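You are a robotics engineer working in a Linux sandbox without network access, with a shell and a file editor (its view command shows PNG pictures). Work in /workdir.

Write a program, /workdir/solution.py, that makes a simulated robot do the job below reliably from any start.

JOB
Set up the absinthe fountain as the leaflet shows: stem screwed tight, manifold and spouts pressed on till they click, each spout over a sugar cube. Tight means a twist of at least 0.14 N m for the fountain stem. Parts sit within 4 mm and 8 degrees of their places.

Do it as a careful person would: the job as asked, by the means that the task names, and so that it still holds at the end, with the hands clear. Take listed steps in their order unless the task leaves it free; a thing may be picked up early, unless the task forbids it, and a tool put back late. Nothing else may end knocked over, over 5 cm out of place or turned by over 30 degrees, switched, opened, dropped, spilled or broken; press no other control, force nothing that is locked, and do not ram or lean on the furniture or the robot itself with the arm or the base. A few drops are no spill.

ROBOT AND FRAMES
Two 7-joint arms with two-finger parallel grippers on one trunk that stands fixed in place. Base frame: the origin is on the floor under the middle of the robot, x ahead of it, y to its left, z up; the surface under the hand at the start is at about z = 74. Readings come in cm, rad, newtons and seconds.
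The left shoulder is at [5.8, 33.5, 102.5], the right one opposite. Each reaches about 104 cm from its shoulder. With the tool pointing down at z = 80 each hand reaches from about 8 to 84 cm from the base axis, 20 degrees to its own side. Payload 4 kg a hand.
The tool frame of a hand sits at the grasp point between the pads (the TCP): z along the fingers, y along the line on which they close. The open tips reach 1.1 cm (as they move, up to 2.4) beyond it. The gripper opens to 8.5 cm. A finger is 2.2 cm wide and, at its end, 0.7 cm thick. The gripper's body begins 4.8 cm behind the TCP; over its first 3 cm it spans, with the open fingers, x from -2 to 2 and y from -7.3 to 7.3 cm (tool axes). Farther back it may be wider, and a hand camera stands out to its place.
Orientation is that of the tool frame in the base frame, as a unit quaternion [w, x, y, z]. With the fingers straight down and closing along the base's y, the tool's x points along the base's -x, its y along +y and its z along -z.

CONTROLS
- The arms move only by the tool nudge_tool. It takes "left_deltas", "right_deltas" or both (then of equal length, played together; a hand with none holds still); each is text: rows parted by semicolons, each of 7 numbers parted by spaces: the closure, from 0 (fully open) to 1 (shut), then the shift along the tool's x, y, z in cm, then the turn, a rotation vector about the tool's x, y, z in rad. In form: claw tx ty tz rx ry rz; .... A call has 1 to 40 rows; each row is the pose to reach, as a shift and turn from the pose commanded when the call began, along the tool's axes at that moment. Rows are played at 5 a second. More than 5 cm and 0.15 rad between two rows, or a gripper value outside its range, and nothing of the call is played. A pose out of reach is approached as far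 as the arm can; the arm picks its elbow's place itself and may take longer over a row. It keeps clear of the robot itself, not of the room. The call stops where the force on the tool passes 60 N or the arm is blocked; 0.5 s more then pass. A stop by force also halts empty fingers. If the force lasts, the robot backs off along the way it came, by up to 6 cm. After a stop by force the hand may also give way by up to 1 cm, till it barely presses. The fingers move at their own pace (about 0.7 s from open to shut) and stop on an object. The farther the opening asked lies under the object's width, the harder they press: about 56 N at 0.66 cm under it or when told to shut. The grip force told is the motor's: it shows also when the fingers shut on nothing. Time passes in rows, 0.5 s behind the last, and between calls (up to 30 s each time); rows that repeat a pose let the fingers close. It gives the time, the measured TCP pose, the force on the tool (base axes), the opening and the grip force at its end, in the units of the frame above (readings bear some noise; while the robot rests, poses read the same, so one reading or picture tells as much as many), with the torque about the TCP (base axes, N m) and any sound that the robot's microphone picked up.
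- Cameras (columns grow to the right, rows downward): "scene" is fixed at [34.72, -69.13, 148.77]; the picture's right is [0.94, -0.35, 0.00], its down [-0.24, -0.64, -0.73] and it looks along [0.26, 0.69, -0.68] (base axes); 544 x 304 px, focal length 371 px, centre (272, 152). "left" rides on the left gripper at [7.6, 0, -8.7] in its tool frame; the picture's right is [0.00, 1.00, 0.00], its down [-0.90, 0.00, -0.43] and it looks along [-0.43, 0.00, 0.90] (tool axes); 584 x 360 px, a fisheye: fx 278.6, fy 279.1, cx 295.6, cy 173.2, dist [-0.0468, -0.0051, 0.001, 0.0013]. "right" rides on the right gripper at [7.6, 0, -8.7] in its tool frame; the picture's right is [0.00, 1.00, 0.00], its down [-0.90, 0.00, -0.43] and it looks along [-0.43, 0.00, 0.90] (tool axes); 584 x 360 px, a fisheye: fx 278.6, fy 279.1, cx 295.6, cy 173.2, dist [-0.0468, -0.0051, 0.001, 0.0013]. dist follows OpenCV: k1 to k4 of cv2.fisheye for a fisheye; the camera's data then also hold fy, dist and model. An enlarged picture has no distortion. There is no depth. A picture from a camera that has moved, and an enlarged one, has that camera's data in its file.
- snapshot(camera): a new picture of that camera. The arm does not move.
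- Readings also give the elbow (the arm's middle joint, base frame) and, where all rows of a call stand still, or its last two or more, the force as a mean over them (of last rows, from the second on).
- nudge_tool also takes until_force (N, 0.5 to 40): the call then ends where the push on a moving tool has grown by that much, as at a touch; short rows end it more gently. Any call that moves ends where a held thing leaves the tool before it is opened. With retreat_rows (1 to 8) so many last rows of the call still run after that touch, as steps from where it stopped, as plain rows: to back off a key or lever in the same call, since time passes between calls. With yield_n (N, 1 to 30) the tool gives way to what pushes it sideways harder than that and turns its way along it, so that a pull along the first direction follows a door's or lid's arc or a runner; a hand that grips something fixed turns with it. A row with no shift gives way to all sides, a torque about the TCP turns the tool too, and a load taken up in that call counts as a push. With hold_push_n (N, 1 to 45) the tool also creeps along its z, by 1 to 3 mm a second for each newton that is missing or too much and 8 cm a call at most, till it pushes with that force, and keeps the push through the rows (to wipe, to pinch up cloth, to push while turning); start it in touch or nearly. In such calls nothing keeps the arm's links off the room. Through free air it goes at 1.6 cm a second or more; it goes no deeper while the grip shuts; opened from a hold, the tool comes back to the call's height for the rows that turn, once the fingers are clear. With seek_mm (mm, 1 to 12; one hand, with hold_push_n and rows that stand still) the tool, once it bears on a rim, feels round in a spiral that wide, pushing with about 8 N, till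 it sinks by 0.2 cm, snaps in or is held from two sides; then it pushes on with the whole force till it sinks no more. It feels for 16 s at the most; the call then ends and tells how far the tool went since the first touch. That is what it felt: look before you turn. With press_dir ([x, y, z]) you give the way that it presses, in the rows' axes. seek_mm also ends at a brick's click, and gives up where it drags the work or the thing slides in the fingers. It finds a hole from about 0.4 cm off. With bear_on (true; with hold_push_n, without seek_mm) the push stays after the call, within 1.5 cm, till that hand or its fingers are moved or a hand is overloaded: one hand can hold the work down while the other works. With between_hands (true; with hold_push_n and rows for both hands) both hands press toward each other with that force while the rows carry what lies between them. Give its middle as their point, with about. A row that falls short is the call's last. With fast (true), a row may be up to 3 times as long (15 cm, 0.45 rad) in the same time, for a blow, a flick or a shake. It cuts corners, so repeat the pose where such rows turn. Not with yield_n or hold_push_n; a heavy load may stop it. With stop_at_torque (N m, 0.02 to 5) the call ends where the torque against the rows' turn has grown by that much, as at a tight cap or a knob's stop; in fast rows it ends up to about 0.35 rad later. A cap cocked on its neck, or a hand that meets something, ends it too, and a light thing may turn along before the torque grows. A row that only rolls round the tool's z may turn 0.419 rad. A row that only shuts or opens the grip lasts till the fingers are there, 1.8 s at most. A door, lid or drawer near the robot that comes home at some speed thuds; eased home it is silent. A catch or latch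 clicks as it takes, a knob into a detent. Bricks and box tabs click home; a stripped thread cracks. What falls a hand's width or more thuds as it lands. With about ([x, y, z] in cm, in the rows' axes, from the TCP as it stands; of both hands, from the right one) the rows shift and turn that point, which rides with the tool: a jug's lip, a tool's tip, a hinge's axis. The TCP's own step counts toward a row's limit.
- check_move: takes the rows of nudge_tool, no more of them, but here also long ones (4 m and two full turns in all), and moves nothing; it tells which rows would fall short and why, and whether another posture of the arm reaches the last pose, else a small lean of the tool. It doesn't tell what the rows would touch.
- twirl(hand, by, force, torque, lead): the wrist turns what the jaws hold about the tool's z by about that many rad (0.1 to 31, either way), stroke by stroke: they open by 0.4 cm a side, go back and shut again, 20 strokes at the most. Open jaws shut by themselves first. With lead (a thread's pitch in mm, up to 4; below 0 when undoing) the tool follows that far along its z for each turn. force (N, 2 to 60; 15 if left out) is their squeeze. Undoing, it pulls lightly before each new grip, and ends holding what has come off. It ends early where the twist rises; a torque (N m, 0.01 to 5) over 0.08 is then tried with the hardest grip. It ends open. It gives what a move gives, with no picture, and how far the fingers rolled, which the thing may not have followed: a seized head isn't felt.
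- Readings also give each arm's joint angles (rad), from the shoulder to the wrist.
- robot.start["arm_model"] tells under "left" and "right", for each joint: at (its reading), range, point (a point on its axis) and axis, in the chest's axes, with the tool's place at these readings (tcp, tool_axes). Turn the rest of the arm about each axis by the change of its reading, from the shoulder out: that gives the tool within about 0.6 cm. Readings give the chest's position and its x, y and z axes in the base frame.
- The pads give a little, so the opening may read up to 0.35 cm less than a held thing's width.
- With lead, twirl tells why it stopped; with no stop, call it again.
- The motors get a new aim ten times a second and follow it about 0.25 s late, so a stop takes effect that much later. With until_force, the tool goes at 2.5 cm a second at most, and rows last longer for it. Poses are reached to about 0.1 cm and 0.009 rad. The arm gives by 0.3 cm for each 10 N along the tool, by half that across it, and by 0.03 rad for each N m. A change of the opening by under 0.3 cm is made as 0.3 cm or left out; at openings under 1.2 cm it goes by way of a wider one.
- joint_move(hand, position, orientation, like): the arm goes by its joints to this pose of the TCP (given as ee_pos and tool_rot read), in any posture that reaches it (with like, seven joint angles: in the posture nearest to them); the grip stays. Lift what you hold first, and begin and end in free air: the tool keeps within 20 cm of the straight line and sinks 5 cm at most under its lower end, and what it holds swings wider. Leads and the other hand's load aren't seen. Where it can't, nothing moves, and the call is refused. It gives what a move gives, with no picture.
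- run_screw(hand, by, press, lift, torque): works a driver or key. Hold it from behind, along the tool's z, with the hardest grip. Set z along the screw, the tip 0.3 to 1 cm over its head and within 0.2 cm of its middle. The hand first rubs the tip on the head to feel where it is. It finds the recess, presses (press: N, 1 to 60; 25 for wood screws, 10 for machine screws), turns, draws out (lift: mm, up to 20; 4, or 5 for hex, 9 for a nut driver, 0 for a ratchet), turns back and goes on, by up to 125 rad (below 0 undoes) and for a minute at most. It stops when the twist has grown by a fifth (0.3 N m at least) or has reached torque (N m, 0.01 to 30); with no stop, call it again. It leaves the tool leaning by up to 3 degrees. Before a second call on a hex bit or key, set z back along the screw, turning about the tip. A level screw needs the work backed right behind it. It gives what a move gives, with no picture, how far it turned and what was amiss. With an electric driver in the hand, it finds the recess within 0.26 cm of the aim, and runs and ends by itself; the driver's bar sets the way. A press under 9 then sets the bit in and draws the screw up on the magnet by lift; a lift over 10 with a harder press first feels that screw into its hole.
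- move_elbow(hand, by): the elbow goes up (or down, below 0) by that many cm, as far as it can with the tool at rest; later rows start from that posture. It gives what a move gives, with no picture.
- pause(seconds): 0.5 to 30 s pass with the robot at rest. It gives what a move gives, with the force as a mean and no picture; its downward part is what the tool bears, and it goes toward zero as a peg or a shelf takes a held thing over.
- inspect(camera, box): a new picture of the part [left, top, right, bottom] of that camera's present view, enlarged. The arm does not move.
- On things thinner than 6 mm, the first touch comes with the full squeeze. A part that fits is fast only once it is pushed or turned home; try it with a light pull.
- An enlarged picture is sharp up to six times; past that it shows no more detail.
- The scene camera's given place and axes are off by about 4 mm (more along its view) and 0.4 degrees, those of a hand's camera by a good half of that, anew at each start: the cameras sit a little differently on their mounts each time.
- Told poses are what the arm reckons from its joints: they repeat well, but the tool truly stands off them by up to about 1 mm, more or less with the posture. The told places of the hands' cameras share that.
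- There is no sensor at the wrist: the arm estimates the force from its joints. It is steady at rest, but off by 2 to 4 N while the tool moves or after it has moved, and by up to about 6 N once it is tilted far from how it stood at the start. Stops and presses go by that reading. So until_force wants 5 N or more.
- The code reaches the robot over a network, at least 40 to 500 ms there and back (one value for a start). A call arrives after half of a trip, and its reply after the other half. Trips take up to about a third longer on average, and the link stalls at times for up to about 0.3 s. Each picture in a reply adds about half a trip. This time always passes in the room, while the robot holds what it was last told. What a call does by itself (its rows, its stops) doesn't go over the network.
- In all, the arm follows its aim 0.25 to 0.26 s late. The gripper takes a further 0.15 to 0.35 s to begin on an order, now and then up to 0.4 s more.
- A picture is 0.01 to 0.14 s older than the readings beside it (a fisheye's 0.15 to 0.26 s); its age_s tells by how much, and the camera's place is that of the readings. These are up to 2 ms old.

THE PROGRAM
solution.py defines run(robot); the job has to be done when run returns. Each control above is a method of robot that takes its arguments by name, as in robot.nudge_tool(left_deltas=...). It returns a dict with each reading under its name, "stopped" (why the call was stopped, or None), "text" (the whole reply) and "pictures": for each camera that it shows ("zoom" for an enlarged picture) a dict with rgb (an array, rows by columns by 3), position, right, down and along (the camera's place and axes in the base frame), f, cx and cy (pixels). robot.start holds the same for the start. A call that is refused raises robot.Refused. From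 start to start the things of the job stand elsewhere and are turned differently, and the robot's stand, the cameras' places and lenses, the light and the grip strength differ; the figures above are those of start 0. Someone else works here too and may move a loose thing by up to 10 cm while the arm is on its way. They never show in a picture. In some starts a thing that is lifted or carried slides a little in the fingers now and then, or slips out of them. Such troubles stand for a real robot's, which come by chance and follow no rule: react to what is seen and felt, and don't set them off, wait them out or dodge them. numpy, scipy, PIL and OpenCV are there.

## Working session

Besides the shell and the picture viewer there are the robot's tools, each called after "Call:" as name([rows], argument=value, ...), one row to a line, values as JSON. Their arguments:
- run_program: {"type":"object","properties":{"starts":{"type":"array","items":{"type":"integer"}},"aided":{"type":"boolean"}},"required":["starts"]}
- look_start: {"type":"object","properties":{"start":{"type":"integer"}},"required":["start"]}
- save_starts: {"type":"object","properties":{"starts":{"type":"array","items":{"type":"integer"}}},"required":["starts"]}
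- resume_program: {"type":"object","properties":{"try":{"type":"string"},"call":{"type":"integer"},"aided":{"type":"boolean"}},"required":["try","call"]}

Start 0 reads:
t: 0.0
left_ee_pos: [47.15, 27.03, 107.84]
left_tool_rot: [0.0, -0.001, 1.0, 0.0]
left_contact_force: [0.0, 0.0, 0.0]
left_wrist_torque: [0.0, 0.0, 0.0]
left_finger_gap: 8.52
left_gripper_force: 0.1
left_joint angles: [-0.45, 0.363, -0.86, 1.44, 0.274, 1.463, 2.733]
left_elbow: [18.69, 39.99, 142.01]
right_ee_pos: [52.0, -15.69, 100.25]
right_tool_rot: [0.001, -0.001, 1.0, 0.002]
right_contact_force: [0.0, 0.0, 0.0]
right_wrist_torque: [0.0, 0.0, 0.0]
right_finger_gap: 8.52
right_gripper_force: 0.1
right_joint angles: [-0.063, 0.567, -0.717, 1.372, 0.37, 1.337, 2.484]
right_elbow: [28.23, -35.11, 138.2]
chest position: [0.01, 0.0, 102.48]
chest axes: [[1.0, 0.0004, 0.0], [-0.0004, 1.0, 0.0], [0.0, 0.0, 1.0]]
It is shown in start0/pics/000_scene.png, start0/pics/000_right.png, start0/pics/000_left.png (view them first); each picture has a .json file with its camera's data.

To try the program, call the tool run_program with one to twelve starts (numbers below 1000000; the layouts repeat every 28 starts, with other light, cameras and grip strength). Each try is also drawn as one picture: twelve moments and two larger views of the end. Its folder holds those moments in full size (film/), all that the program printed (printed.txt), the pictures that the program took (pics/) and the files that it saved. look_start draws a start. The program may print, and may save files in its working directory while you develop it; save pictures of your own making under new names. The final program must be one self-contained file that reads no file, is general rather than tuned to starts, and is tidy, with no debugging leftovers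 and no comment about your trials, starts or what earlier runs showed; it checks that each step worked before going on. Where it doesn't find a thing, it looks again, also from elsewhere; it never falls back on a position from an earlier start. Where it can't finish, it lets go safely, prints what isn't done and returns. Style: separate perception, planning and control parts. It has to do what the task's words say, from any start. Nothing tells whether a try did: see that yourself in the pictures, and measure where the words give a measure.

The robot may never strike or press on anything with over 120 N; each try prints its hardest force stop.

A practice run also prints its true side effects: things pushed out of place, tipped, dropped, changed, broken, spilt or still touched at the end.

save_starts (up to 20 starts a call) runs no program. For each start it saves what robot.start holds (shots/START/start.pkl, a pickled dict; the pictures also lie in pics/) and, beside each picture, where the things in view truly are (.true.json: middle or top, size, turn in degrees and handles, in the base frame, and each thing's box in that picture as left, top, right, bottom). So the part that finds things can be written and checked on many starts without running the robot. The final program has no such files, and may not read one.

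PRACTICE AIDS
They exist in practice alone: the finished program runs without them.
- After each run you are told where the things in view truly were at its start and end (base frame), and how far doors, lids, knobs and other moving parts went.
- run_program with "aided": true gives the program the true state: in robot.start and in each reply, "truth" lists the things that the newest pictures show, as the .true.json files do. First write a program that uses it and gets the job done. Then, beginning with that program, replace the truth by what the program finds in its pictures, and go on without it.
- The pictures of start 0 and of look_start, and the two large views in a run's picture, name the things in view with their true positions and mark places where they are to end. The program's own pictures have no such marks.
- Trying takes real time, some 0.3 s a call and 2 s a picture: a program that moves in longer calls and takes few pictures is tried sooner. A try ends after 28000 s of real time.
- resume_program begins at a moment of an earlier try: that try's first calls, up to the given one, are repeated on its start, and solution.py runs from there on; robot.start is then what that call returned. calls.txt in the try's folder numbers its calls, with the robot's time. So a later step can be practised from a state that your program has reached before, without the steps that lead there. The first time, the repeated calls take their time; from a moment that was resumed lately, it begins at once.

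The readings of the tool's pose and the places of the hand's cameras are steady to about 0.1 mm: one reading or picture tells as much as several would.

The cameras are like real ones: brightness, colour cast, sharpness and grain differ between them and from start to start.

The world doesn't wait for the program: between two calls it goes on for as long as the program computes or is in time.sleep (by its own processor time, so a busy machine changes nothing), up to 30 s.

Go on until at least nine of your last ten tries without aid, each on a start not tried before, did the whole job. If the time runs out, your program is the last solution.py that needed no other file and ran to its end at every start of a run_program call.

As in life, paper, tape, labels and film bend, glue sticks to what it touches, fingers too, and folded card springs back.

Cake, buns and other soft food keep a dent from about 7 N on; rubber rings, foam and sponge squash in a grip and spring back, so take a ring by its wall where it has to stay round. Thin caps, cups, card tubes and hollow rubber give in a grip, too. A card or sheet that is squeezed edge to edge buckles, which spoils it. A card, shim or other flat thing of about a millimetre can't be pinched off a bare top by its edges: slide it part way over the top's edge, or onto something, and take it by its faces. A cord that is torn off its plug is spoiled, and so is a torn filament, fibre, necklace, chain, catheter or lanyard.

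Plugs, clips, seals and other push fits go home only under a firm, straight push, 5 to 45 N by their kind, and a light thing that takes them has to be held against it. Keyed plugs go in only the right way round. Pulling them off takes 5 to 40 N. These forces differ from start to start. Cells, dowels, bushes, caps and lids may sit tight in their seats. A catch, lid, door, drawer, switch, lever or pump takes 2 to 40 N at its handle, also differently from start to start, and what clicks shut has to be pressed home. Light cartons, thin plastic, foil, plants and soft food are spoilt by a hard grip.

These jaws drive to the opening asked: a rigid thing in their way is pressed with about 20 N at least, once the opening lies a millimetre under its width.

```bash
cd /workdir; ls -laR . | head -50; cat start0/pics/*.json; nproc; python3 -V; pip list 2>/dev/null
```

```text
.:
total 16
drwxr-xr-x  4 agent agent 4096 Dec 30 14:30 .
drwxr-xr-x 22 root  root  4096 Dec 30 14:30 ..
drwxr-xr-x  2 agent agent 4096 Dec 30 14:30 pics
drwxr-xr-x  3 agent agent 4096 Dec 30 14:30 start0

./pics:
total 8
drwxr-xr-x 2 agent agent 4096 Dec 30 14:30 .
drwxr-xr-x 4 agent agent 4096 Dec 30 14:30 ..

./start0:
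total 12
drwxr-xr-x 3 agent agent 4096 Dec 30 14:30 .
drwxr-xr-x 4 agent agent 4096 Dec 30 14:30 ..
drwxr-xr-x 2 agent agent 4096 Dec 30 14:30 pics

./start0/pics:
total 908
drwxr-xr-x 2 agent agent   4096 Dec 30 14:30 .
drwxr-xr-x 3 agent agent   4096 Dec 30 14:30 ..
-rw-r--r-- 1 agent agent    269 Jan  1  1970 000_left.json
-rw-r--r-- 1 agent agent 302534 Jan  1  1970 000_left.png
-rw-r--r-- 1 agent agent    268 Jan  1  1970 000_right.json
-rw-r--r-- 1 agent agent 300688 Jan  1  1970 000_right.png
-rw-r--r-- 1 agent agent    196 Jan  1  1970 000_scene.json
-rw-r--r-- 1 agent agent 302244 Jan  1  1970 000_scene.png
{"position": [39.6, 27.07, 116.55], "right": [-0.0023, 1.0, -0.0002], "down": [0.9021, 0.0021, 0.4315], "along": [0.4315, 0.0007, -0.9021], "f": 278.6, "cx": 295.6, "cy": 173.2, "fy": 279.1, "dist": [-0.0468, -0.0051, 0.001, 0.0013], "model": "fisheye", "age_s": 0.204}{"position": [44.32, -15.81, 108.97], "right": [-0.0039, 1.0, 0.0029], "down": [0.9019, 0.0023, 0.432], "along": [0.432, 0.0042, -0.9019], "f": 278.6, "cx": 295.6, "cy": 173.2, "fy": 279.1, "dist": [-0.0468, -0.0051, 0.001, 0.0013], "model": "fisheye", "age_s": 0.227}{"position": [34.72, -69.13, 148.77], "right": [0.9351, -0.3543, 0.0], "down": [-0.2412, -0.6365, -0.7326], "along": [0.2596, 0.685, -0.6807], "f": 370.7, "cx": 272.0, "cy": 152.0, "age_s": 0.043}2
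Python 3.13.15
```

View /workdir/start0/pics/000_scene.png

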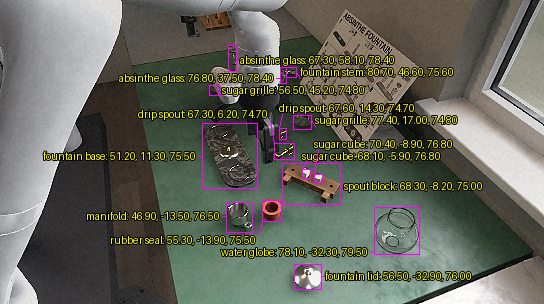

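View /workdir/start0/pics/000_right.png

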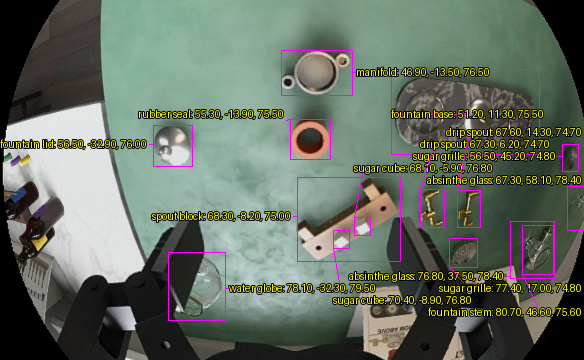

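View /workdir/start0/pics/000_left.png

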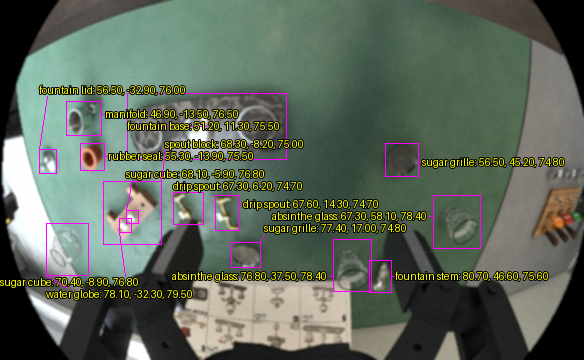

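Call:
save_starts(starts=[0,1,2,3,4,5,6,7,8,9,10,11,12,13])

```text
shots/0: start.pkl, pics/000_scene.true.json, pics/000_right.true.json, pics/000_left.true.json
shots/1: start.pkl, pics/000_scene.true.json, pics/000_right.true.json, pics/000_left.true.json
shots/2: start.pkl, pics/000_scene.true.json, pics/000_right.true.json, pics/000_left.true.json
shots/3: start.pkl, pics/000_scene.true.json, pics/000_right.true.json, pics/000_left.true.json
shots/4: start.pkl, pics/000_scene.true.json, pics/000_right.true.json, pics/000_left.true.json
shots/5: start.pkl, pics/000_scene.true.json, pics/000_right.true.json, pics/000_left.true.json
shots/6: start.pkl, pics/000_scene.true.json, pics/000_right.true.json, pics/000_left.true.json
shots/7: start.pkl, pics/000_scene.true.json, pics/000_right.true.json, pics/000_left.true.json
shots/8: start.pkl, pics/000_scene.true.json, pics/000_right.true.json, pics/000_left.true.json
shots/9: start.pkl, pics/000_scene.true.json, pics/000_right.true.json, pics/000_left.true.json
shots/10: start.pkl, pics/000_scene.true.json, pics/000_right.true.json, pics/000_left.true.json
shots/11: start.pkl, pics/000_scene.true.json, pics/000_right.true.json, pics/000_left.true.json
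shots/12: start.pkl, pics/000_scene.true.json, pics/000_right.true.json, pics/000_left.true.json
shots/13: start.pkl, pics/000_scene.true.json, pics/000_right.true.json, pics/000_left.true.json
```

```bash
cd /workdir; ls -R shots | head -40; cat shots/0/pics/*scene.true.json; python3 -c "
import pickle,pprint
d=pickle.load(open('shots/0/start.pkl','rb'))
for k,v in d.items():
    if k=='pictures':
        for c,p in v.items(): print(c,{a:(b if a!='rgb' else b.shape) for a,b in p.items()})
    else: print(k,repr(v))
"; python3 -c "import cv2,scipy,numpy;print(cv2.__version__,scipy.__version__,numpy.__version__)"; free -g
```

```text
shots:
0
1
10
11
12
13
2
3
4
5
6
7
8
9

shots/0:
pics
start.pkl

shots/0/pics:
000_left.json
000_left.png
000_left.true.json
000_right.json
000_right.png
000_right.true.json
000_scene.json
000_scene.png
000_scene.true.json

shots/1:
pics
start.pkl

shots/1/pics:
000_left.json
000_left.png
000_left.true.json
000_right.json
{"time_s": 0.0, "things": [{"name": "fountain base", "centre": [51.2, 11.3, 75.5], "size": [28.0, 9.6, 3.0], "yaw": -88.0, "tilt": 0, "foot_top_z": [74.0, 77.0], "box": [202, 123, 257, 188]}, {"name": "absinthe glass", "centre": [76.8, 37.5, 78.4], "size": [5.6, 5.6, 8.8], "yaw": 29.0, "tilt": 0, "foot_top_z": [74.0, 82.8], "box": [280, 67, 286, 83]}, {"name": "sugar grille", "centre": [77.4, 17.0, 74.8], "size": [5.7, 5.7, 1.7], "yaw": 146.0, "tilt": 0, "foot_top_z": [74.0, 75.7], "box": [293, 115, 311, 129]}, {"name": "sugar cube", "centre": [68.1, -5.9, 76.8], "size": [1.6, 1.6, 1.6], "yaw": -59.0, "tilt": 0, "foot_top_z": [76.0, 77.6], "box": [302, 169, 310, 178]}, {"name": "absinthe glass", "centre": [67.3, 58.1, 78.4], "size": [5.6, 5.6, 8.8], "yaw": 40.0, "tilt": 0, "foot_top_z": [74.0, 82.8], "box": [228, 45, 236,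 71]}, {"name": "sugar grille", "centre": [56.5, 45.2, 74.8], "size": [5.7, 5.7, 1.7], "yaw": 159.0, "tilt": 0, "foot_top_z": [74.0, 75.7], "box": [209, 85, 218, 95]}, {"name": "sugar cube", "centre": [70.4, -8.9, 76.8], "size": [1.6, 1.6, 1.6], "yaw": -45.0, "tilt": 0, "foot_top_z": [76.0, 77.6], "box": [314, 174, 322, 183]}, {"name": "drip spout", "centre": [67.3, 6.2, 74.7], "size": [7.6, 1.5, 3.9], "yaw": 24.0, "tilt": 90, "foot_top_z": [73.9, 75.5], "box": [274, 143, 294, 159]}, {"name": "drip spout", "centre": [67.6, 14.3, 74.7], "size": [7.6, 1.5, 3.9], "yaw": 10.0, "tilt": 90, "foot_top_z": [73.9, 75.5], "box": [279, 128, 286, 139]}, {"name": "rubber seal", "centre": [55.3, -13.9, 75.5], "size": [4.8, 4.8, 3.0], "yaw": 82.0, "tilt": 0, "foot_top_z": [74.0, 77.0], "box": [262, 200, 281, 221]}, {"name": "water globe", "centre": [78.1, -32.3, 79.5], "size": [9.4, 9.4, 11.0], "yaw": -93.0, "tilt": 0, "foot_top_z": [74.0, 85.0], "box": [374, 207, 419, 254]}, {"name": "fountain lid", "centre": [56.5, -32.9, 76.0], "size": [5.8, 5.8, 4.1], "yaw": 6.0, "tilt": 0, "foot_top_z": [74.0, 78.1], "box": [294, 264, 321, 289]}, {"name": "fountain stem", "centre": [80.7, 46.6, 75.6], "size": [3.6, 3.6, 12.4], "yaw": 170.0, "tilt": 92, "foot_top_z": [73.5, 77.7], "box": [286, 67, 296, 77]}, {"name": "manifold", "centre": [46.9, -13.5, 76.5], "size": [8.5, 4.8, 5.0], "yaw": 113.0, "tilt": 0, "foot_top_z": [74.0, 79.0], "box": [226, 202, 252, 232]}, {"name": "spout block", "centre": [68.3, -8.2, 75.0], "size": [15.0, 6.8, 2.0], "yaw": -52.0, "tilt": 0, "foot_top_z": [74.0, 76.0], "box": [282, 163, 340, 204]}]}stopped None
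text 't: 0.0\nleft_ee_pos: [47.15, 27.03, 107.84]\nleft_tool_rot: [0.0, -0.001, 1.0, 0.0]\nleft_contact_force: [0.0, 0.0, 0.0]\nleft_wrist_torque: [0.0, 0.0, 0.0]\nleft_finger_gap: 8.52\nleft_gripper_force: 0.1\nleft_joint angles: [-0.45, 0.363, -0.86, 1.44, 0.274, 1.463, 2.733]\nleft_elbow: [18.69, 39.99, 142.01]\nright_ee_pos: [52.0, -15.69, 100.25]\nright_tool_rot: [0.001, -0.001, 1.0, 0.002]\nright_contact_force: [0.0, 0.0, 0.0]\nright_wrist_torque: [0.0, 0.0, 0.0]\nright_finger_gap: 8.52\nright_gripper_force: 0.1\nright_joint angles: [-0.063, 0.567, -0.717, 1.372, 0.37, 1.337, 2.484]\nright_elbow: [28.23, -35.11, 138.2]\nchest position: [0.01, 0.0, 102.48]\nchest axes: [[1.0, 0.0004, 0.0], [-0.0004, 1.0, 0.0], [0.0, 0.0, 1.0]]'
t 0.0
left_ee_pos [47.15, 27.03, 107.84]
left_tool_rot [0.0, -0.001, 1.0, 0.0]
left_contact_force [0.0, 0.0, 0.0]
left_wrist_torque [0.0, 0.0, 0.0]
left_finger_gap 8.52
left_gripper_force 0.1
left_joint angles [-0.45, 0.363, -0.86, 1.44, 0.274, 1.463, 2.733]
left_elbow [18.69, 39.99, 142.01]
right_ee_pos [52.0, -15.69, 100.25]
right_tool_rot [0.001, -0.001, 1.0, 0.002]
right_contact_force [0.0, 0.0, 0.0]
right_wrist_torque [0.0, 0.0, 0.0]
right_finger_gap 8.52
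right_gripper_force 0.1
right_joint angles [-0.063, 0.567, -0.717, 1.372, 0.37, 1.337, 2.484]
right_elbow [28.23, -35.11, 138.2]
chest position [0.01, 0.0, 102.48]
chest axes [[1.0, 0.0004, 0.0], [-0.0004, 1.0, 0.0], [0.0, 0.0, 1.0]]
scene {'position': array([ 34.72, -69.13, 148.77]), 'right': array([ 0.9351, -0.3543,  0.    ]), 'down': array([-0.2412, -0.6365, -0.7326]), 'along': array([ 0.2596,  0.685 , -0.6807]), 'f': 370.7, 'cx': 272.0, 'cy': 152.0, 'age_s': 0.043, 'rgb': (304, 544, 3)}
right {'position': array([ 44.32, -15.81, 108.97]), 'right': array([-0.0039,  1.    ,  0.0029]), 'down': array([0.9019, 0.0023, 0.432 ]), 'along': array([ 0.432 ,  0.0042, -0.9019]), 'f': 278.6, 'cx': 295.6, 'cy': 173.2, 'fy': 279.1, 'dist': array([-0.0468, -0.0051,  0.001 ,  0.0013]), 'model': 'fisheye', 'age_s': 0.227, 'rgb': (360, 584, 3)}
left {'position': array([ 39.6 ,  27.07, 116.55]), 'right': array([-2.3e-03,  1.0e+00, -2.0e-04]), 'down': array([0.9021, 0.0021, 0.4315]), 'along': array([ 4.315e-01,  7.000e-04, -9.021e-01]), 'f': 278.6, 'cx': 295.6, 'cy': 173.2, 'fy': 279.1, 'dist': array([-0.0468, -0.0051,  0.001 ,  0.0013]), 'model': 'fisheye', 'age_s': 0.204, 'rgb': (360, 584, 3)}
arm_model {'left': {'at': [-0.45082, 0.36216, -0.86115, 1.44007, 0.27402, 1.46276, 2.73371], 'range': [[-3.05433, 3.05433], [-2.19911, 2.19911], [-3.05433, 3.05433], [0.03491, 2.53073], [-3.05433, 3.05433], [-2.04204, 2.04204], [-3.05433, 3.05433]], 'point': [[6.0, 33.0, -12.84], [5.77, 33.48, 0.0], [12.2, 37.3, 19.67], [18.68, 39.98, 39.52], [37.48, 31.2, 37.46], [47.15, 27.02, 36.32], [47.16, 27.0, 19.58]], 'axis': [[0.0, 0.0, -1.0], [-0.4357, 0.9001, 0.0], [0.3189, 0.1544, 0.9351], [0.3547, 0.8955, -0.2688], [0.913, -0.3937, -0.1071], [0.396, 0.9183, 0.0002], [0.0008, -0.0001, -1.0]], 'slides':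 [False, False, False, False, False, False, False], 'tcp': [47.17, 27.0, 5.37], 'tool_axes': [[-1.0, -0.0008, -0.0008], [-0.0008, 1.0, -0.0001], [0.0008, -0.0001, -1.0]]}, 'right': {'at': [-0.06318, 0.56671, -0.71733, 1.37148, 0.36914, 1.3364, 2.4836], 'range': [[-3.05433, 3.05433], [-2.19911, 2.19911], [-3.05433, 3.05433], [0.03491, 2.53073], [-3.05433, 3.05433], [-2.04204, 2.04204], [-3.05433, 3.05433]], 'point': [[6.0, -33.0, -12.84], [5.97, -33.54, 0.0], [17.2, -34.88, 17.75], [28.15, -35.1, 35.72], [43.85, -22.15, 31.16], [51.98, -15.81, 28.73], [51.99, -15.75, 11.99]], 'axis': [[0.0, 0.0, 1.0], [0.0631, 0.998, 0.0], [-0.5358, 0.0338, -0.8437], [-0.5059, 0.7871, 0.3529], [-0.7687, -0.597, 0.2295], [-0.6131, 0.79, 0.0018], [-0.0011, -0.0031, 1.0]], 'slides': [False, False, False, False, False, False, False], 'tcp': [52.0, -15.7, -2.22], 'tool_axes': [[-1.0, -0.002, -0.0011], [-0.002, 1.0, 0.0031], [0.0011, 0.0031, -1.0]]}}
4.12.0 1.16.1 2.3.5
               total        used        free      shared  buff/cache   available
Mem:               3           0           3           0           0           3
Swap:              0           0           0
```

```bash
cd /workdir; mkdir -p tmp tools; cat > tools/mont.py <<'E'
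import sys,cv2,numpy as np
def mont(files,out,cols=3,scale=1.0,label=True):
    ims=[]
    for f in files:
        im=cv2.imread(f) if isinstance(f,str) else f
        if scale!=1: im=cv2.resize(im,None,fx=scale,fy=scale,interpolation=cv2.INTER_CUBIC if scale>1 else cv2.INTER_AREA)
        if label and isinstance(f,str): cv2.putText(im,'/'.join(f.split('/')[-3:]),(3,12),0,0.4,(0,255,255),1)
        ims.append(im)
    h=max(i.shape[0] for i in ims);w=max(i.shape[1] for i in ims)
    rows=(len(ims)+cols-1)//cols
    M=np.zeros((rows*h,cols*w,3),np.uint8)
    for k,i in enumerate(ims):
        r,c=divmod(k,cols);M[r*h:r*h+i.shape[0],c*w:c*w+i.shape[1]]=i
    cv2.imwrite(out,M)
if __name__=='__main__':
    mont(sys.argv[4:],sys.argv[1],int(sys.argv[2]),float(sys.argv[3]))
E
python3 tools/mont.py tmp/m.png 3 1 shots/{0,1,2,3,4,5,6,7,8,9,10,11}/pics/000_scene.png
python3 - <<'E'
import json,glob
for s in range(14):
    T={}
    for c in ['scene','left','right']:
        for t in json.load(open(f'shots/{s}/pics/000_{c}.true.json'))['things']:
            T[(t['name'],tuple(t['centre']))]=t
    print('start',s)
    for k in sorted(T):
        t=T[k];print('  ',t['name'],t['centre'],t['size'],t['yaw'],t['tilt'],t['foot_top_z'],{a:b for a,b in t.items() if a not in('name','centre','size','yaw','tilt','foot_top_z','box')} or '')
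    if s>3:break
E
```

```text
start 0
   absinthe glass [67.3, 58.1, 78.4] [5.6, 5.6, 8.8] 40.0 0 [74.0, 82.8] 
   absinthe glass [76.8, 37.5, 78.4] [5.6, 5.6, 8.8] 29.0 0 [74.0, 82.8] 
   drip spout [67.3, 6.2, 74.7] [7.6, 1.5, 3.9] 24.0 90 [73.9, 75.5] 
   drip spout [67.6, 14.3, 74.7] [7.6, 1.5, 3.9] 10.0 90 [73.9, 75.5] 
   fountain base [51.2, 11.3, 75.5] [28.0, 9.6, 3.0] -88.0 0 [74.0, 77.0] 
   fountain lid [56.5, -32.9, 76.0] [5.8, 5.8, 4.1] 6.0 0 [74.0, 78.1] 
   fountain stem [80.7, 46.6, 75.6] [3.6, 3.6, 12.4] 170.0 92 [73.5, 77.7] 
   manifold [46.9, -13.5, 76.5] [8.5, 4.8, 5.0] 113.0 0 [74.0, 79.0] 
   rubber seal [55.3, -13.9, 75.5] [4.8, 4.8, 3.0] 82.0 0 [74.0, 77.0] 
   spout block [68.3, -8.2, 75.0] [15.0, 6.8, 2.0] -52.0 0 [74.0, 76.0] 
   sugar cube [68.1, -5.9, 76.8] [1.6, 1.6, 1.6] -59.0 0 [76.0, 77.6] 
   sugar cube [70.4, -8.9, 76.8] [1.6, 1.6, 1.6] -45.0 0 [76.0, 77.6] 
   sugar grille [56.5, 45.2, 74.8] [5.7, 5.7, 1.7] 159.0 0 [74.0, 75.7] 
   sugar grille [77.4, 17.0, 74.8] [5.7, 5.7, 1.7] 146.0 0 [74.0, 75.7] 
   water globe [78.1, -32.3, 79.5] [9.4, 9.4, 11.0] -93.0 0 [74.0, 85.0] 
start 1
   absinthe glass [37.0, 18.7, 78.4] [5.6, 5.6, 8.8] -70.0 0 [74.0, 82.8] 
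   absinthe glass [68.9, 43.5, 78.4] [5.6, 5.6, 8.8] -64.0 0 [74.0, 82.8] 
   drip spout [38.1, -36.7, 74.7] [7.6, 1.5, 3.9] -89.0 90 [73.9, 75.5] 
   drip spout [79.6, -25.5, 74.7] [7.6, 1.5, 3.9] -63.0 90 [73.9, 75.5] 
   fountain base [54.4, 7.0, 75.5] [28.0, 9.6, 3.0] -76.0 0 [74.0, 77.0] 
   fountain lid [56.0, -24.5, 76.0] [5.8, 5.8, 4.1] 48.0 0 [74.0, 78.1] 
   fountain stem [70.6, 16.4, 75.6] [3.6, 3.6, 12.4] -92.0 92 [73.5, 77.7] 
   manifold [45.5, -23.3, 76.5] [8.5, 4.8, 5.0] -95.0 0 [74.0, 79.0] 
   rubber seal [40.0, -8.8, 75.5] [4.8, 4.8, 3.0] 74.0 0 [74.0, 77.0] 
   spout block [69.3, -11.4, 75.0] [15.0, 6.8, 2.0] -99.0 0 [74.0, 76.0] 
   sugar cube [70.2, -13.4, 76.8] [1.6, 1.6, 1.6] -92.0 0 [76.0, 77.6] 
   sugar cube [70.8, -9.7, 76.8] [1.6, 1.6, 1.6] -106.0 0 [76.0, 77.6] 
   sugar grille [45.5, 33.2, 74.8] [5.7, 5.7, 1.7] 100.0 0 [74.0, 75.7] 
   sugar grille [55.7, 35.8, 74.8] [5.7, 5.7, 1.7] 144.0 0 [74.0, 75.7] 
   water globe [62.1, -43.1, 79.5] [9.4, 9.4, 11.0] 165.0 0 [74.0, 85.0] 
start 2
   absinthe glass [43.0, 36.5, 78.4] [5.6, 5.6, 8.8] -150.0 0 [74.0, 82.8] 
   absinthe glass [60.9, 63.2, 78.4] [5.6, 5.6, 8.8] 105.0 0 [74.0, 82.8] 
   drip spout [39.4, -7.3, 74.7] [7.6, 1.5, 3.9] 111.0 90 [73.9, 75.5] 
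   drip spout [78.9, 0.4, 74.7] [7.6, 1.5, 3.9] -104.0 90 [73.9, 75.5] 
   fountain base [46.9, 18.4, 75.5] [28.0, 9.6, 3.0] 5.0 0 [74.0, 77.0] 
   fountain lid [46.1, -30.8, 76.0] [5.8, 5.8, 4.1] -6.0 0 [74.0, 78.1] 
   fountain stem [70.4, 9.4, 75.6] [3.6, 3.6, 12.4] 107.0 92 [73.5, 77.7] 
   manifold [57.3, -2.5, 76.5] [8.5, 4.8, 5.0] -30.0 0 [74.0, 79.0] 
   rubber seal [49.9, -17.9, 75.5] [4.8, 4.8, 3.0] -144.0 0 [74.0, 77.0] 
   spout block [71.8, -7.5, 75.0] [15.0, 6.8, 2.0] -90.0 0 [74.0, 76.0] 
   sugar cube [73.0, -9.4, 76.8] [1.6, 1.6, 1.6] -83.0 0 [76.0, 77.6] 
   sugar cube [73.0, -5.6, 76.8] [1.6, 1.6, 1.6] -97.0 0 [76.0, 77.6] 
   sugar grille [55.5, 38.5, 74.8] [5.7, 5.7, 1.7] 51.0 0 [74.0, 75.7] 
   sugar grille [75.9, 23.2, 74.8] [5.7, 5.7, 1.7] -31.0 0 [74.0, 75.7] 
   water globe [69.1, -30.8, 79.5] [9.4, 9.4, 11.0] 30.0 0 [74.0, 85.0] 
start 3
   absinthe glass [53.5, 50.0, 78.4] [5.6, 5.6, 8.8] -34.0 0 [74.0, 82.8] 
   absinthe glass [64.0, 16.6, 78.4] [5.6, 5.6, 8.8] 123.0 0 [74.0, 82.8] 
   drip spout [53.8, -5.5, 74.7] [7.6, 1.5, 3.9] 119.0 90 [73.9, 75.5] 
   drip spout [65.0, 7.6, 74.7] [7.6, 1.5, 3.9] -32.0 90 [73.9, 75.5] 
   fountain base [43.7, 10.5, 75.5] [28.0, 9.6, 3.0] -1.0 0 [74.0, 77.0] 
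   fountain lid [41.0, -12.3, 76.0] [5.8, 5.8, 4.1] -82.0 0 [74.0, 78.1] 
   fountain stem [57.7, 36.5, 75.6] [3.6, 3.6, 12.4] 66.0 92 [73.5, 77.7] 
   manifold [76.5, -18.5, 76.5] [8.5, 4.8, 5.0] 77.0 0 [74.0, 79.0] 
   rubber seal [62.3, -33.9, 75.5] [4.8, 4.8, 3.0] 130.0 0 [74.0, 77.0] 
   spout block [64.8, -10.5, 75.0] [15.0, 6.8, 2.0] -89.0 0 [74.0, 76.0] 
   sugar cube [65.9, -8.5, 76.8] [1.6, 1.6, 1.6] -96.0 0 [76.0, 77.6] 
   sugar cube [66.0, -12.3, 76.8] [1.6, 1.6, 1.6] -82.0 0 [76.0, 77.6] 
   sugar grille [52.2, 23.0, 74.8] [5.7, 5.7, 1.7] 173.0 0 [74.0, 75.7] 
   sugar grille [54.7, 62.7, 74.8] [5.7, 5.7, 1.7] 90.0 0 [74.0, 75.7] 
   water globe [54.6, -18.0, 79.5] [9.4, 9.4, 11.0] -180.0 0 [74.0, 85.0] 
start 4
   absinthe glass [61.4, 39.5, 78.4] [5.6, 5.6, 8.8] 56.0 0 [74.0, 82.8] 
   absinthe glass [75.5, 1.6, 78.4] [5.6, 5.6, 8.8] 165.0 0 [74.0, 82.8] 
   drip spout [67.1, -12.1, 74.7] [7.6, 1.5, 3.9] 14.0 90 [73.9, 75.5] 
   drip spout [71.3, -37.2, 74.7] [7.6, 1.5, 3.9] -71.0 90 [73.9, 75.5] 
   fountain base [46.7, 2.0, 75.5] [28.0, 9.6, 3.0] -40.0 0 [74.0, 77.0] 
   fountain lid [58.4, -32.9, 76.0] [5.8, 5.8, 4.1] -93.0 0 [74.0, 78.1] 
   fountain stem [73.6, 9.1, 75.6] [3.6, 3.6, 12.4] 2.0 92 [73.5, 77.7] 
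   manifold [48.0, -17.2, 76.5] [8.5, 4.8, 5.0] -16.0 0 [74.0, 79.0] 
   rubber seal [50.4, -25.5, 75.5] [4.8, 4.8, 3.0] -17.0 0 [74.0, 77.0] 
   spout block [77.2, -21.0, 75.0] [15.0, 6.8, 2.0] -91.0 0 [74.0, 76.0] 
   sugar cube [78.4, -22.9, 76.8] [1.6, 1.6, 1.6] -84.0 0 [76.0, 77.6] 
   sugar cube [78.4, -19.1, 76.8] [1.6, 1.6, 1.6] -98.0 0 [76.0, 77.6] 
   sugar grille [58.6, 30.1, 74.8] [5.7, 5.7, 1.7] -17.0 0 [74.0, 75.7] 
   sugar grille [67.1, 22.1, 74.8] [5.7, 5.7, 1.7] 100.0 0 [74.0, 75.7] 
   water globe [52.2, -45.1, 79.5] [9.4, 9.4, 11.0] -65.0 0 [74.0, 85.0] 
```

View /workdir/tmp/m.png

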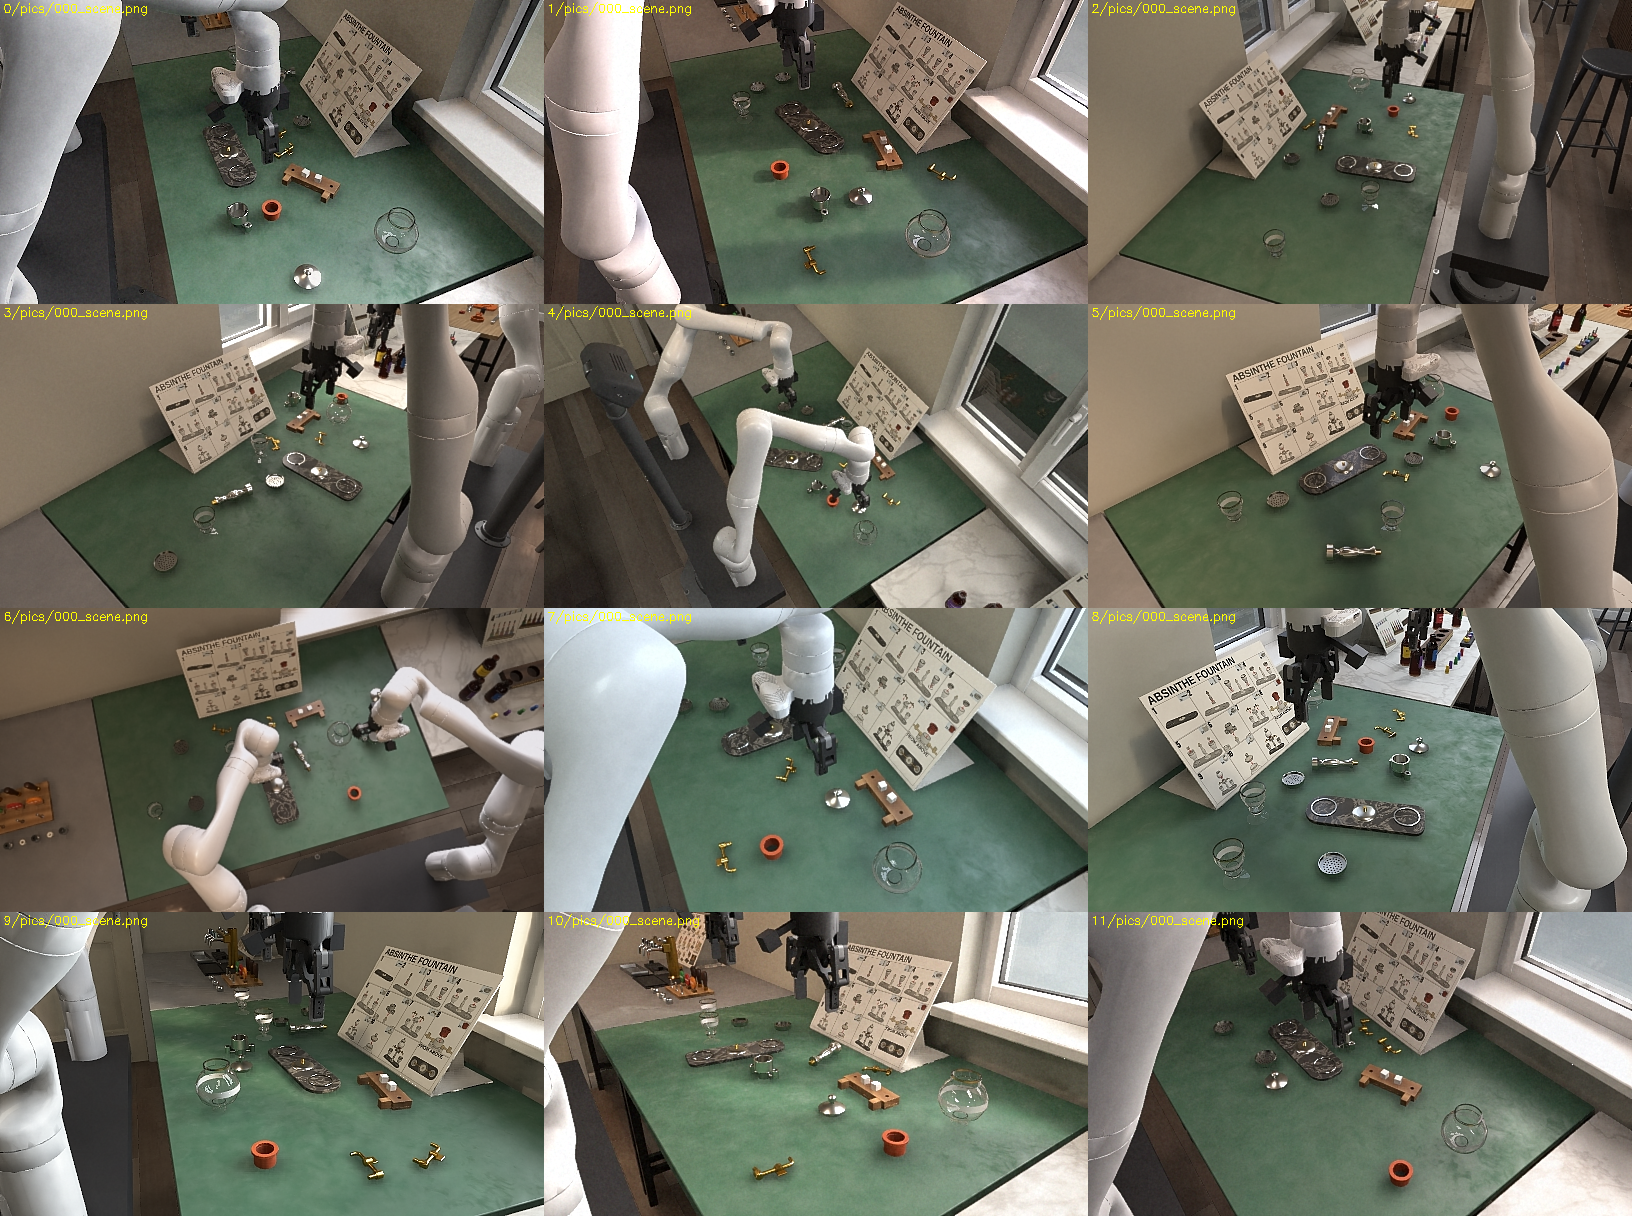

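```bash
cd /workdir; cat > solution.py <<'E'
import numpy as np
def run(robot):
    r=robot.inspect(camera='scene',box=[40,30,240,210])
    print(r['text'], r['pictures'].keys())
    for k,p in r['pictures'].items(): print(k,{a:(b if a!='rgb' else b.shape) for a,b in p.items()})
    for b in ([45,50,145,130],[100,30,200,110],[70,110,170,200],[130,70,230,160]):
        r=robot.inspect(camera='scene',box=b)
    r=robot.inspect(camera='left',box=[200,100,400,250])
    print(r['text'], r['pictures'].keys())
    for k,p in r['pictures'].items(): print(k,{a:(b if a!='rgb' else b.shape) for a,b in p.items()})
    r=robot.nudge_tool(left_deltas='0 0 0 1 0 0 0')
    print(r)
    print([a for a in dir(robot) if not a.startswith('_')])
E
```

```text
(no output)
```

Call:
run_program(starts=[8], aided=true)

```text
start 8: the program ran to its end; ended at 2 s after 7 calls; force stops 0; side effects: none; picture: runs/002_start8/film.png
truly, at the start (base frame, cm): fountain base middle [43.6, 13.1, 75.5], turned 15.0 degrees; absinthe glass middle [66.3, 23.8, 78.4], turned -168.0 degrees; sugar grille middle [65.6, 9.2, 74.8], turned -146.0 degrees; sugar cube middle [68.4, -15.2, 76.8], turned -80.0 degrees; absinthe glass middle [59.4, 40.4, 78.4], turned 69.0 degrees; sugar grille middle [43.4, 29.9, 74.8], turned 134.0 degrees; sugar cube middle [69.5, -18.9, 76.8], turned -66.0 degrees; drip spout middle [52.6, -36.2, 74.7], turned -55.0 degrees; drip spout middle [52.9, -24.4, 74.7], turned -21.0 degrees; rubber seal middle [54.6, -12.9, 75.5], turned -85.0 degrees; water globe middle [81.9, -29.3, 79.5], turned -152.0 degrees; fountain lid middle [40.8, -19.7, 76.0], turned 67.0 degrees; fountain stem middle [58.8, -1.3, 75.6], turned -151.0 degrees; manifold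 middle [41.8, -6.1, 76.5], turned 146.0 degrees; spout block middle [67.8, -17.4, 75.0], turned -73.0 degrees
truly, at the end (base frame, cm): fountain base middle [43.6, 13.1, 75.5], turned 15.0 degrees; absinthe glass middle [66.3, 23.8, 78.4], turned -168.0 degrees; sugar grille middle [65.6, 9.2, 74.8], turned -146.0 degrees; sugar cube middle [68.4, -15.2, 76.8], turned -80.0 degrees; absinthe glass middle [59.4, 40.4, 78.4], turned 69.0 degrees; sugar grille middle [43.4, 29.9, 74.8], turned 134.0 degrees; sugar cube middle [69.5, -18.9, 76.8], turned -66.0 degrees; drip spout middle [52.6, -36.2, 74.7], turned -55.0 degrees; drip spout middle [52.9, -24.4, 74.7], turned -21.0 degrees; rubber seal middle [54.6, -12.9, 75.5], turned -85.0 degrees; water globe middle [81.9, -29.3, 79.5], turned -152.0 degrees; fountain lid middle [40.8, -19.7, 76.0], turned 67.0 degrees; fountain stem middle [58.8, -1.3, 75.6], turned -151.0 degrees; manifold middle [41.8, -6.1, 76.5], turned 146.0 degrees; spout block middle [67.8, -17.4, 75.0], turned -73.0 degrees
-0.001], 'right_contact_force': [-0.1, 0.0, 0.0], 'right_wrist_torque': [0.0, -0.03, -0.01], 'right_finger_gap': 8.53, 'right_gripper_force': 0.1, 'right_joint angles': [-0.731, 0.668, -1.477, 1.593, 0.668, 1.496, 2.363], 'right_elbow': [24.29, -50.91, 135.91], "left joints allow a turn about the tool's z of": [1.047, -6.109], 'chest position': [-0.0, 0.01, 102.48], 'chest axes': [[1.0, 0.0, 0.0], [0.0, 1.0, 0.0], [0.0, 0.0, 1.0]], 'truth': [{'name': 'fountain base', 'centre': [43.6, 13.1, 75.5], 'size': [28.0, 9.6, 3.0], 'yaw': 15.0, 'tilt': 0, 'foot_top_z': [74.0, 77.0]}, {'name': 'absinthe glass', 'centre': [66.3, 23.8, 78.4], 'size': [5.6, 5.6, 8.8], 'yaw': -168.0, 'tilt': 0, 'foot_top_z': [74.0, 82.8]}, {'name':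 'sugar grille', 'centre': [65.6, 9.2, 74.8], 'size': [5.7, 5.7, 1.7], 'yaw': -146.0, 'tilt': 0, 'foot_top_z': [74.0, 75.7]}, {'name': 'sugar cube', 'centre': [68.4, -15.2, 76.8], 'size': [1.6, 1.6, 1.6], 'yaw': -80.0, 'tilt': 0, 'foot_top_z': [76.0, 77.6]}, {'name': 'absinthe glass', 'centre': [59.4, 40.4, 78.4], 'size': [5.6, 5.6, 8.8], 'yaw': 69.0, 'tilt': 0, 'foot_top_z': [74.0, 82.8]}, {'name': 'sugar grille', 'centre': [43.4, 29.9, 74.8], 'size': [5.7, 5.7, 1.7], 'yaw': 134.0, 'tilt': 0, 'foot_top_z': [74.0, 75.7]}, {'name': 'sugar cube', 'centre': [69.5, -18.9, 76.8], 'size': [1.6, 1.6, 1.6], 'yaw': -66.0, 'tilt': 0, 'foot_top_z': [76.0, 77.6]}, {'name': 'drip spout', 'centre': [52.6, -36.2, 74.7], 'size': [7.6, 1.5, 3.9], 'yaw': -55.0, 'tilt': 90, 'foot_top_z': [73.9, 75.5]}, {'name': 'drip spout', 'centre': [52.9, -24.4, 74.7], 'size': [7.6, 1.5, 3.9], 'yaw': -21.0, 'tilt': 90, 'foot_top_z': [73.9, 75.5]}, {'name': 'rubber seal', 'centre': [54.6, -12.9, 75.5], 'size': [4.8, 4.8, 3.0], 'yaw': -85.0, 'tilt': 0, 'foot_top_z': [74.0, 77.0]}, {'name': 'water globe', 'centre': [81.9, -29.3, 79.5], 'size': [9.4, 9.4, 11.0], 'yaw': -152.0, 'tilt': 0, 'foot_top_z': [74.0, 85.0]}, {'name': 'fountain lid', 'centre': [40.8, -19.7, 76.0], 'size': [5.8, 5.8, 4.1], 'yaw': 67.0, 'tilt': 0, 'foot_top_z': [74.0, 78.1]}, {'name': 'fountain stem', 'centre': [58.8, -1.3, 75.6], 'size': [3.6, 3.6, 12.4], 'yaw': -151.0, 'tilt': 92, 'foot_top_z': [73.5, 77.7]}, {'name': 'manifold', 'centre': [41.8, -6.1, 76.5], 'size': [8.5, 4.8, 5.0], 'yaw': 146.0, 'tilt': 0, 'foot_top_z': [74.0, 79.0]}, {'name': 'spout block', 'centre': [67.8, -17.4, 75.0], 'size': [15.0, 6.8, 2.0], 'yaw': -73.0, 'tilt': 0, 'foot_top_z': [74.0, 76.0]}], 'pictures': {}}
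['Refused', 'start']
```

```bash
cd /workdir; ls -R runs/002_start8; cat runs/002_start8/calls.txt; head -c 5000 runs/002_start8/printed.txt
```

```text
runs/002_start8:
calls.txt
film
film.png
pics
printed.txt
solution.py

runs/002_start8/film:
00_0s.png
01_0s.png
02_0s.png
03_0s.png
04_0s.png
05_0s.png
06_2s.png
07_2s.png
08_2s.png
09_2s.png
10_2s.png
11_2s.png

runs/002_start8/pics:
000_left.json
000_left.png
000_right.json
000_right.png
000_scene.json
000_scene.png
001_zoom.json
001_zoom.png
002_zoom.json
002_zoom.png
003_zoom.json
003_zoom.png
004_zoom.json
004_zoom.png
005_zoom.json
005_zoom.png
006_zoom.json
006_zoom.png
1 0.1 s inspect
2 0.2 s inspect
3 0.4 s inspect
4 0.6 s inspect
5 0.7 s inspect
6 0.9 s inspect
7 1.8 s nudge_tool
1.69 times; it has an f, cx and cy of its own dict_keys(['zoom'])
zoom {'position': array([ 15.97,  77.76, 138.87]), 'right': array([-0.9101, -0.4143,  0.    ]), 'down': array([-0.2378,  0.5224, -0.8188]), 'along': array([ 0.3392, -0.7453, -0.574 ]), 'f': 679.7, 'cx': 459.4, 'cy': 206.0, 'age_s': 0.038, 'rgb': (304, 544, 3)}
2.69 times; it has an f, cx and cy of its own dict_keys(['zoom'])
zoom {'position': array([ 41.89,  22.4 , 115.35]), 'right': array([9.0e-04, 1.0e+00, 1.9e-03]), 'down': array([ 0.903 , -0.0016,  0.4297]), 'along': array([ 0.4297,  0.0013, -0.903 ]), 'f': 748.9, 'cx': 277.5, 'cy': 286.3, 'age_s': 0.214, 'rgb': (584, 584, 3)}
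{'stopped': None, 'text': "t: 1.8\nleft_ee_pos: [49.48, 22.46, 105.66]\nleft_tool_rot: [0.0, 0.0, 1.0, 0.001]\nleft_contact_force: [0.5, -0.6, 0.3]\nleft_wrist_torque: [0.0, 0.11, 0.02]\nleft_finger_gap: 8.53\nleft_gripper_force: 0.0\nleft_joint angles: [-0.279, 0.445, -0.81, 1.395, 0.321, 1.436, 2.616]\nleft_elbow: [22.82, 38.61, 140.59]\nright_ee_pos: [46.2, -28.53, 102.95]\nright_tool_rot: [0.0, -0.001, 1.0, -0.001]\nright_contact_force: [-0.1, 0.0, 0.0]\nright_wrist_torque: [0.0, -0.03, -0.01]\nright_finger_gap: 8.53\nright_gripper_force: 0.1\nright_joint angles: [-0.731, 0.668, -1.477, 1.593, 0.668, 1.496, 2.363]\nright_elbow: [24.29, -50.91, 135.91]\nleft joints allow a turn about the tool's z of: [1.047, -6.109]\nchest position: [-0.0, 0.01, 102.48]\nchest axes: [[1.0, 0.0, 0.0], [0.0, 1.0, 0.0], [0.0, 0.0, 1.0]]", 't': 1.8, 'left_ee_pos': [49.48, 22.46, 105.66], 'left_tool_rot': [0.0, 0.0, 1.0, 0.001], 'left_contact_force': [0.5, -0.6, 0.3], 'left_wrist_torque': [0.0, 0.11, 0.02], 'left_finger_gap': 8.53, 'left_gripper_force': 0.0, 'left_joint angles': [-0.279, 0.445, -0.81, 1.395, 0.321, 1.436, 2.616], 'left_elbow': [22.82, 38.61, 140.59], 'right_ee_pos': [46.2, -28.53, 102.95], 'right_tool_rot': [0.0, -0.001, 1.0, -0.001], 'right_contact_force': [-0.1, 0.0, 0.0], 'right_wrist_torque': [0.0, -0.03, -0.01], 'right_finger_gap': 8.53, 'right_gripper_force': 0.1, 'right_joint angles': [-0.731, 0.668, -1.477, 1.593, 0.668, 1.496, 2.363], 'right_elbow': [24.29, -50.91, 135.91], "left joints allow a turn about the tool's z of": [1.047, -6.109], 'chest position': [-0.0, 0.01, 102.48], 'chest axes': [[1.0, 0.0, 0.0], [0.0, 1.0, 0.0], [0.0, 0.0, 1.0]], 'truth': [{'name': 'fountain base', 'centre': [43.6, 13.1, 75.5], 'size': [28.0, 9.6, 3.0], 'yaw': 15.0, 'tilt': 0, 'foot_top_z':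 [74.0, 77.0]}, {'name': 'absinthe glass', 'centre': [66.3, 23.8, 78.4], 'size': [5.6, 5.6, 8.8], 'yaw': -168.0, 'tilt': 0, 'foot_top_z': [74.0, 82.8]}, {'name': 'sugar grille', 'centre': [65.6, 9.2, 74.8], 'size': [5.7, 5.7, 1.7], 'yaw': -146.0, 'tilt': 0, 'foot_top_z': [74.0, 75.7]}, {'name': 'sugar cube', 'centre': [68.4, -15.2, 76.8], 'size': [1.6, 1.6, 1.6], 'yaw': -80.0, 'tilt': 0, 'foot_top_z': [76.0, 77.6]}, {'name': 'absinthe glass', 'centre': [59.4, 40.4, 78.4], 'size': [5.6, 5.6, 8.8], 'yaw': 69.0, 'tilt': 0, 'foot_top_z': [74.0, 82.8]}, {'name': 'sugar grille', 'centre': [43.4, 29.9, 74.8], 'size': [5.7, 5.7, 1.7], 'yaw': 134.0, 'tilt': 0, 'foot_top_z': [74.0, 75.7]}, {'name': 'sugar cube', 'centre': [69.5, -18.9, 76.8], 'size': [1.6, 1.6, 1.6], 'yaw': -66.0, 'tilt': 0, 'foot_top_z': [76.0, 77.6]}, {'name': 'drip spout', 'centre': [52.6, -36.2, 74.7], 'size': [7.6, 1.5, 3.9], 'yaw': -55.0, 'tilt': 90, 'foot_top_z': [73.9, 75.5]}, {'name': 'drip spout', 'centre': [52.9, -24.4, 74.7], 'size': [7.6, 1.5, 3.9], 'yaw': -21.0, 'tilt': 90, 'foot_top_z': [73.9, 75.5]}, {'name': 'rubber seal', 'centre': [54.6, -12.9, 75.5], 'size': [4.8, 4.8, 3.0], 'yaw': -85.0, 'tilt': 0, 'foot_top_z': [74.0, 77.0]}, {'name': 'water globe', 'centre': [81.9, -29.3, 79.5], 'size': [9.4, 9.4, 11.0], 'yaw': -152.0, 'tilt': 0, 'foot_top_z': [74.0, 85.0]}, {'name': 'fountain lid', 'centre': [40.8, -19.7, 76.0], 'size': [5.8, 5.8, 4.1], 'yaw': 67.0, 'tilt': 0, 'foot_top_z': [74.0, 78.1]}, {'name': 'fountain stem', 'centre': [58.8, -1.3, 75.6], 'size': [3.6, 3.6, 12.4], 'yaw': -151.0, 'tilt': 92, 'foot_top_z': [73.5, 77.7]}, {'name': 'manifold', 'centre': [41.8, -6.1, 76.5], 'size': [8.5, 4.8, 5.0], 'yaw': 146.0, 'tilt': 0, 'foot_top_z': [74.0, 79.0]}, {'name': 'spout block', 'centre': [67.8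, -17.4, 75.0], 'size': [15.0, 6.8, 2.0], 'yaw': -73.0, 'tilt': 0, 'foot_top_z': [74.0, 76.0]}], 'pictures': {}}
['Refused', 'start']
```

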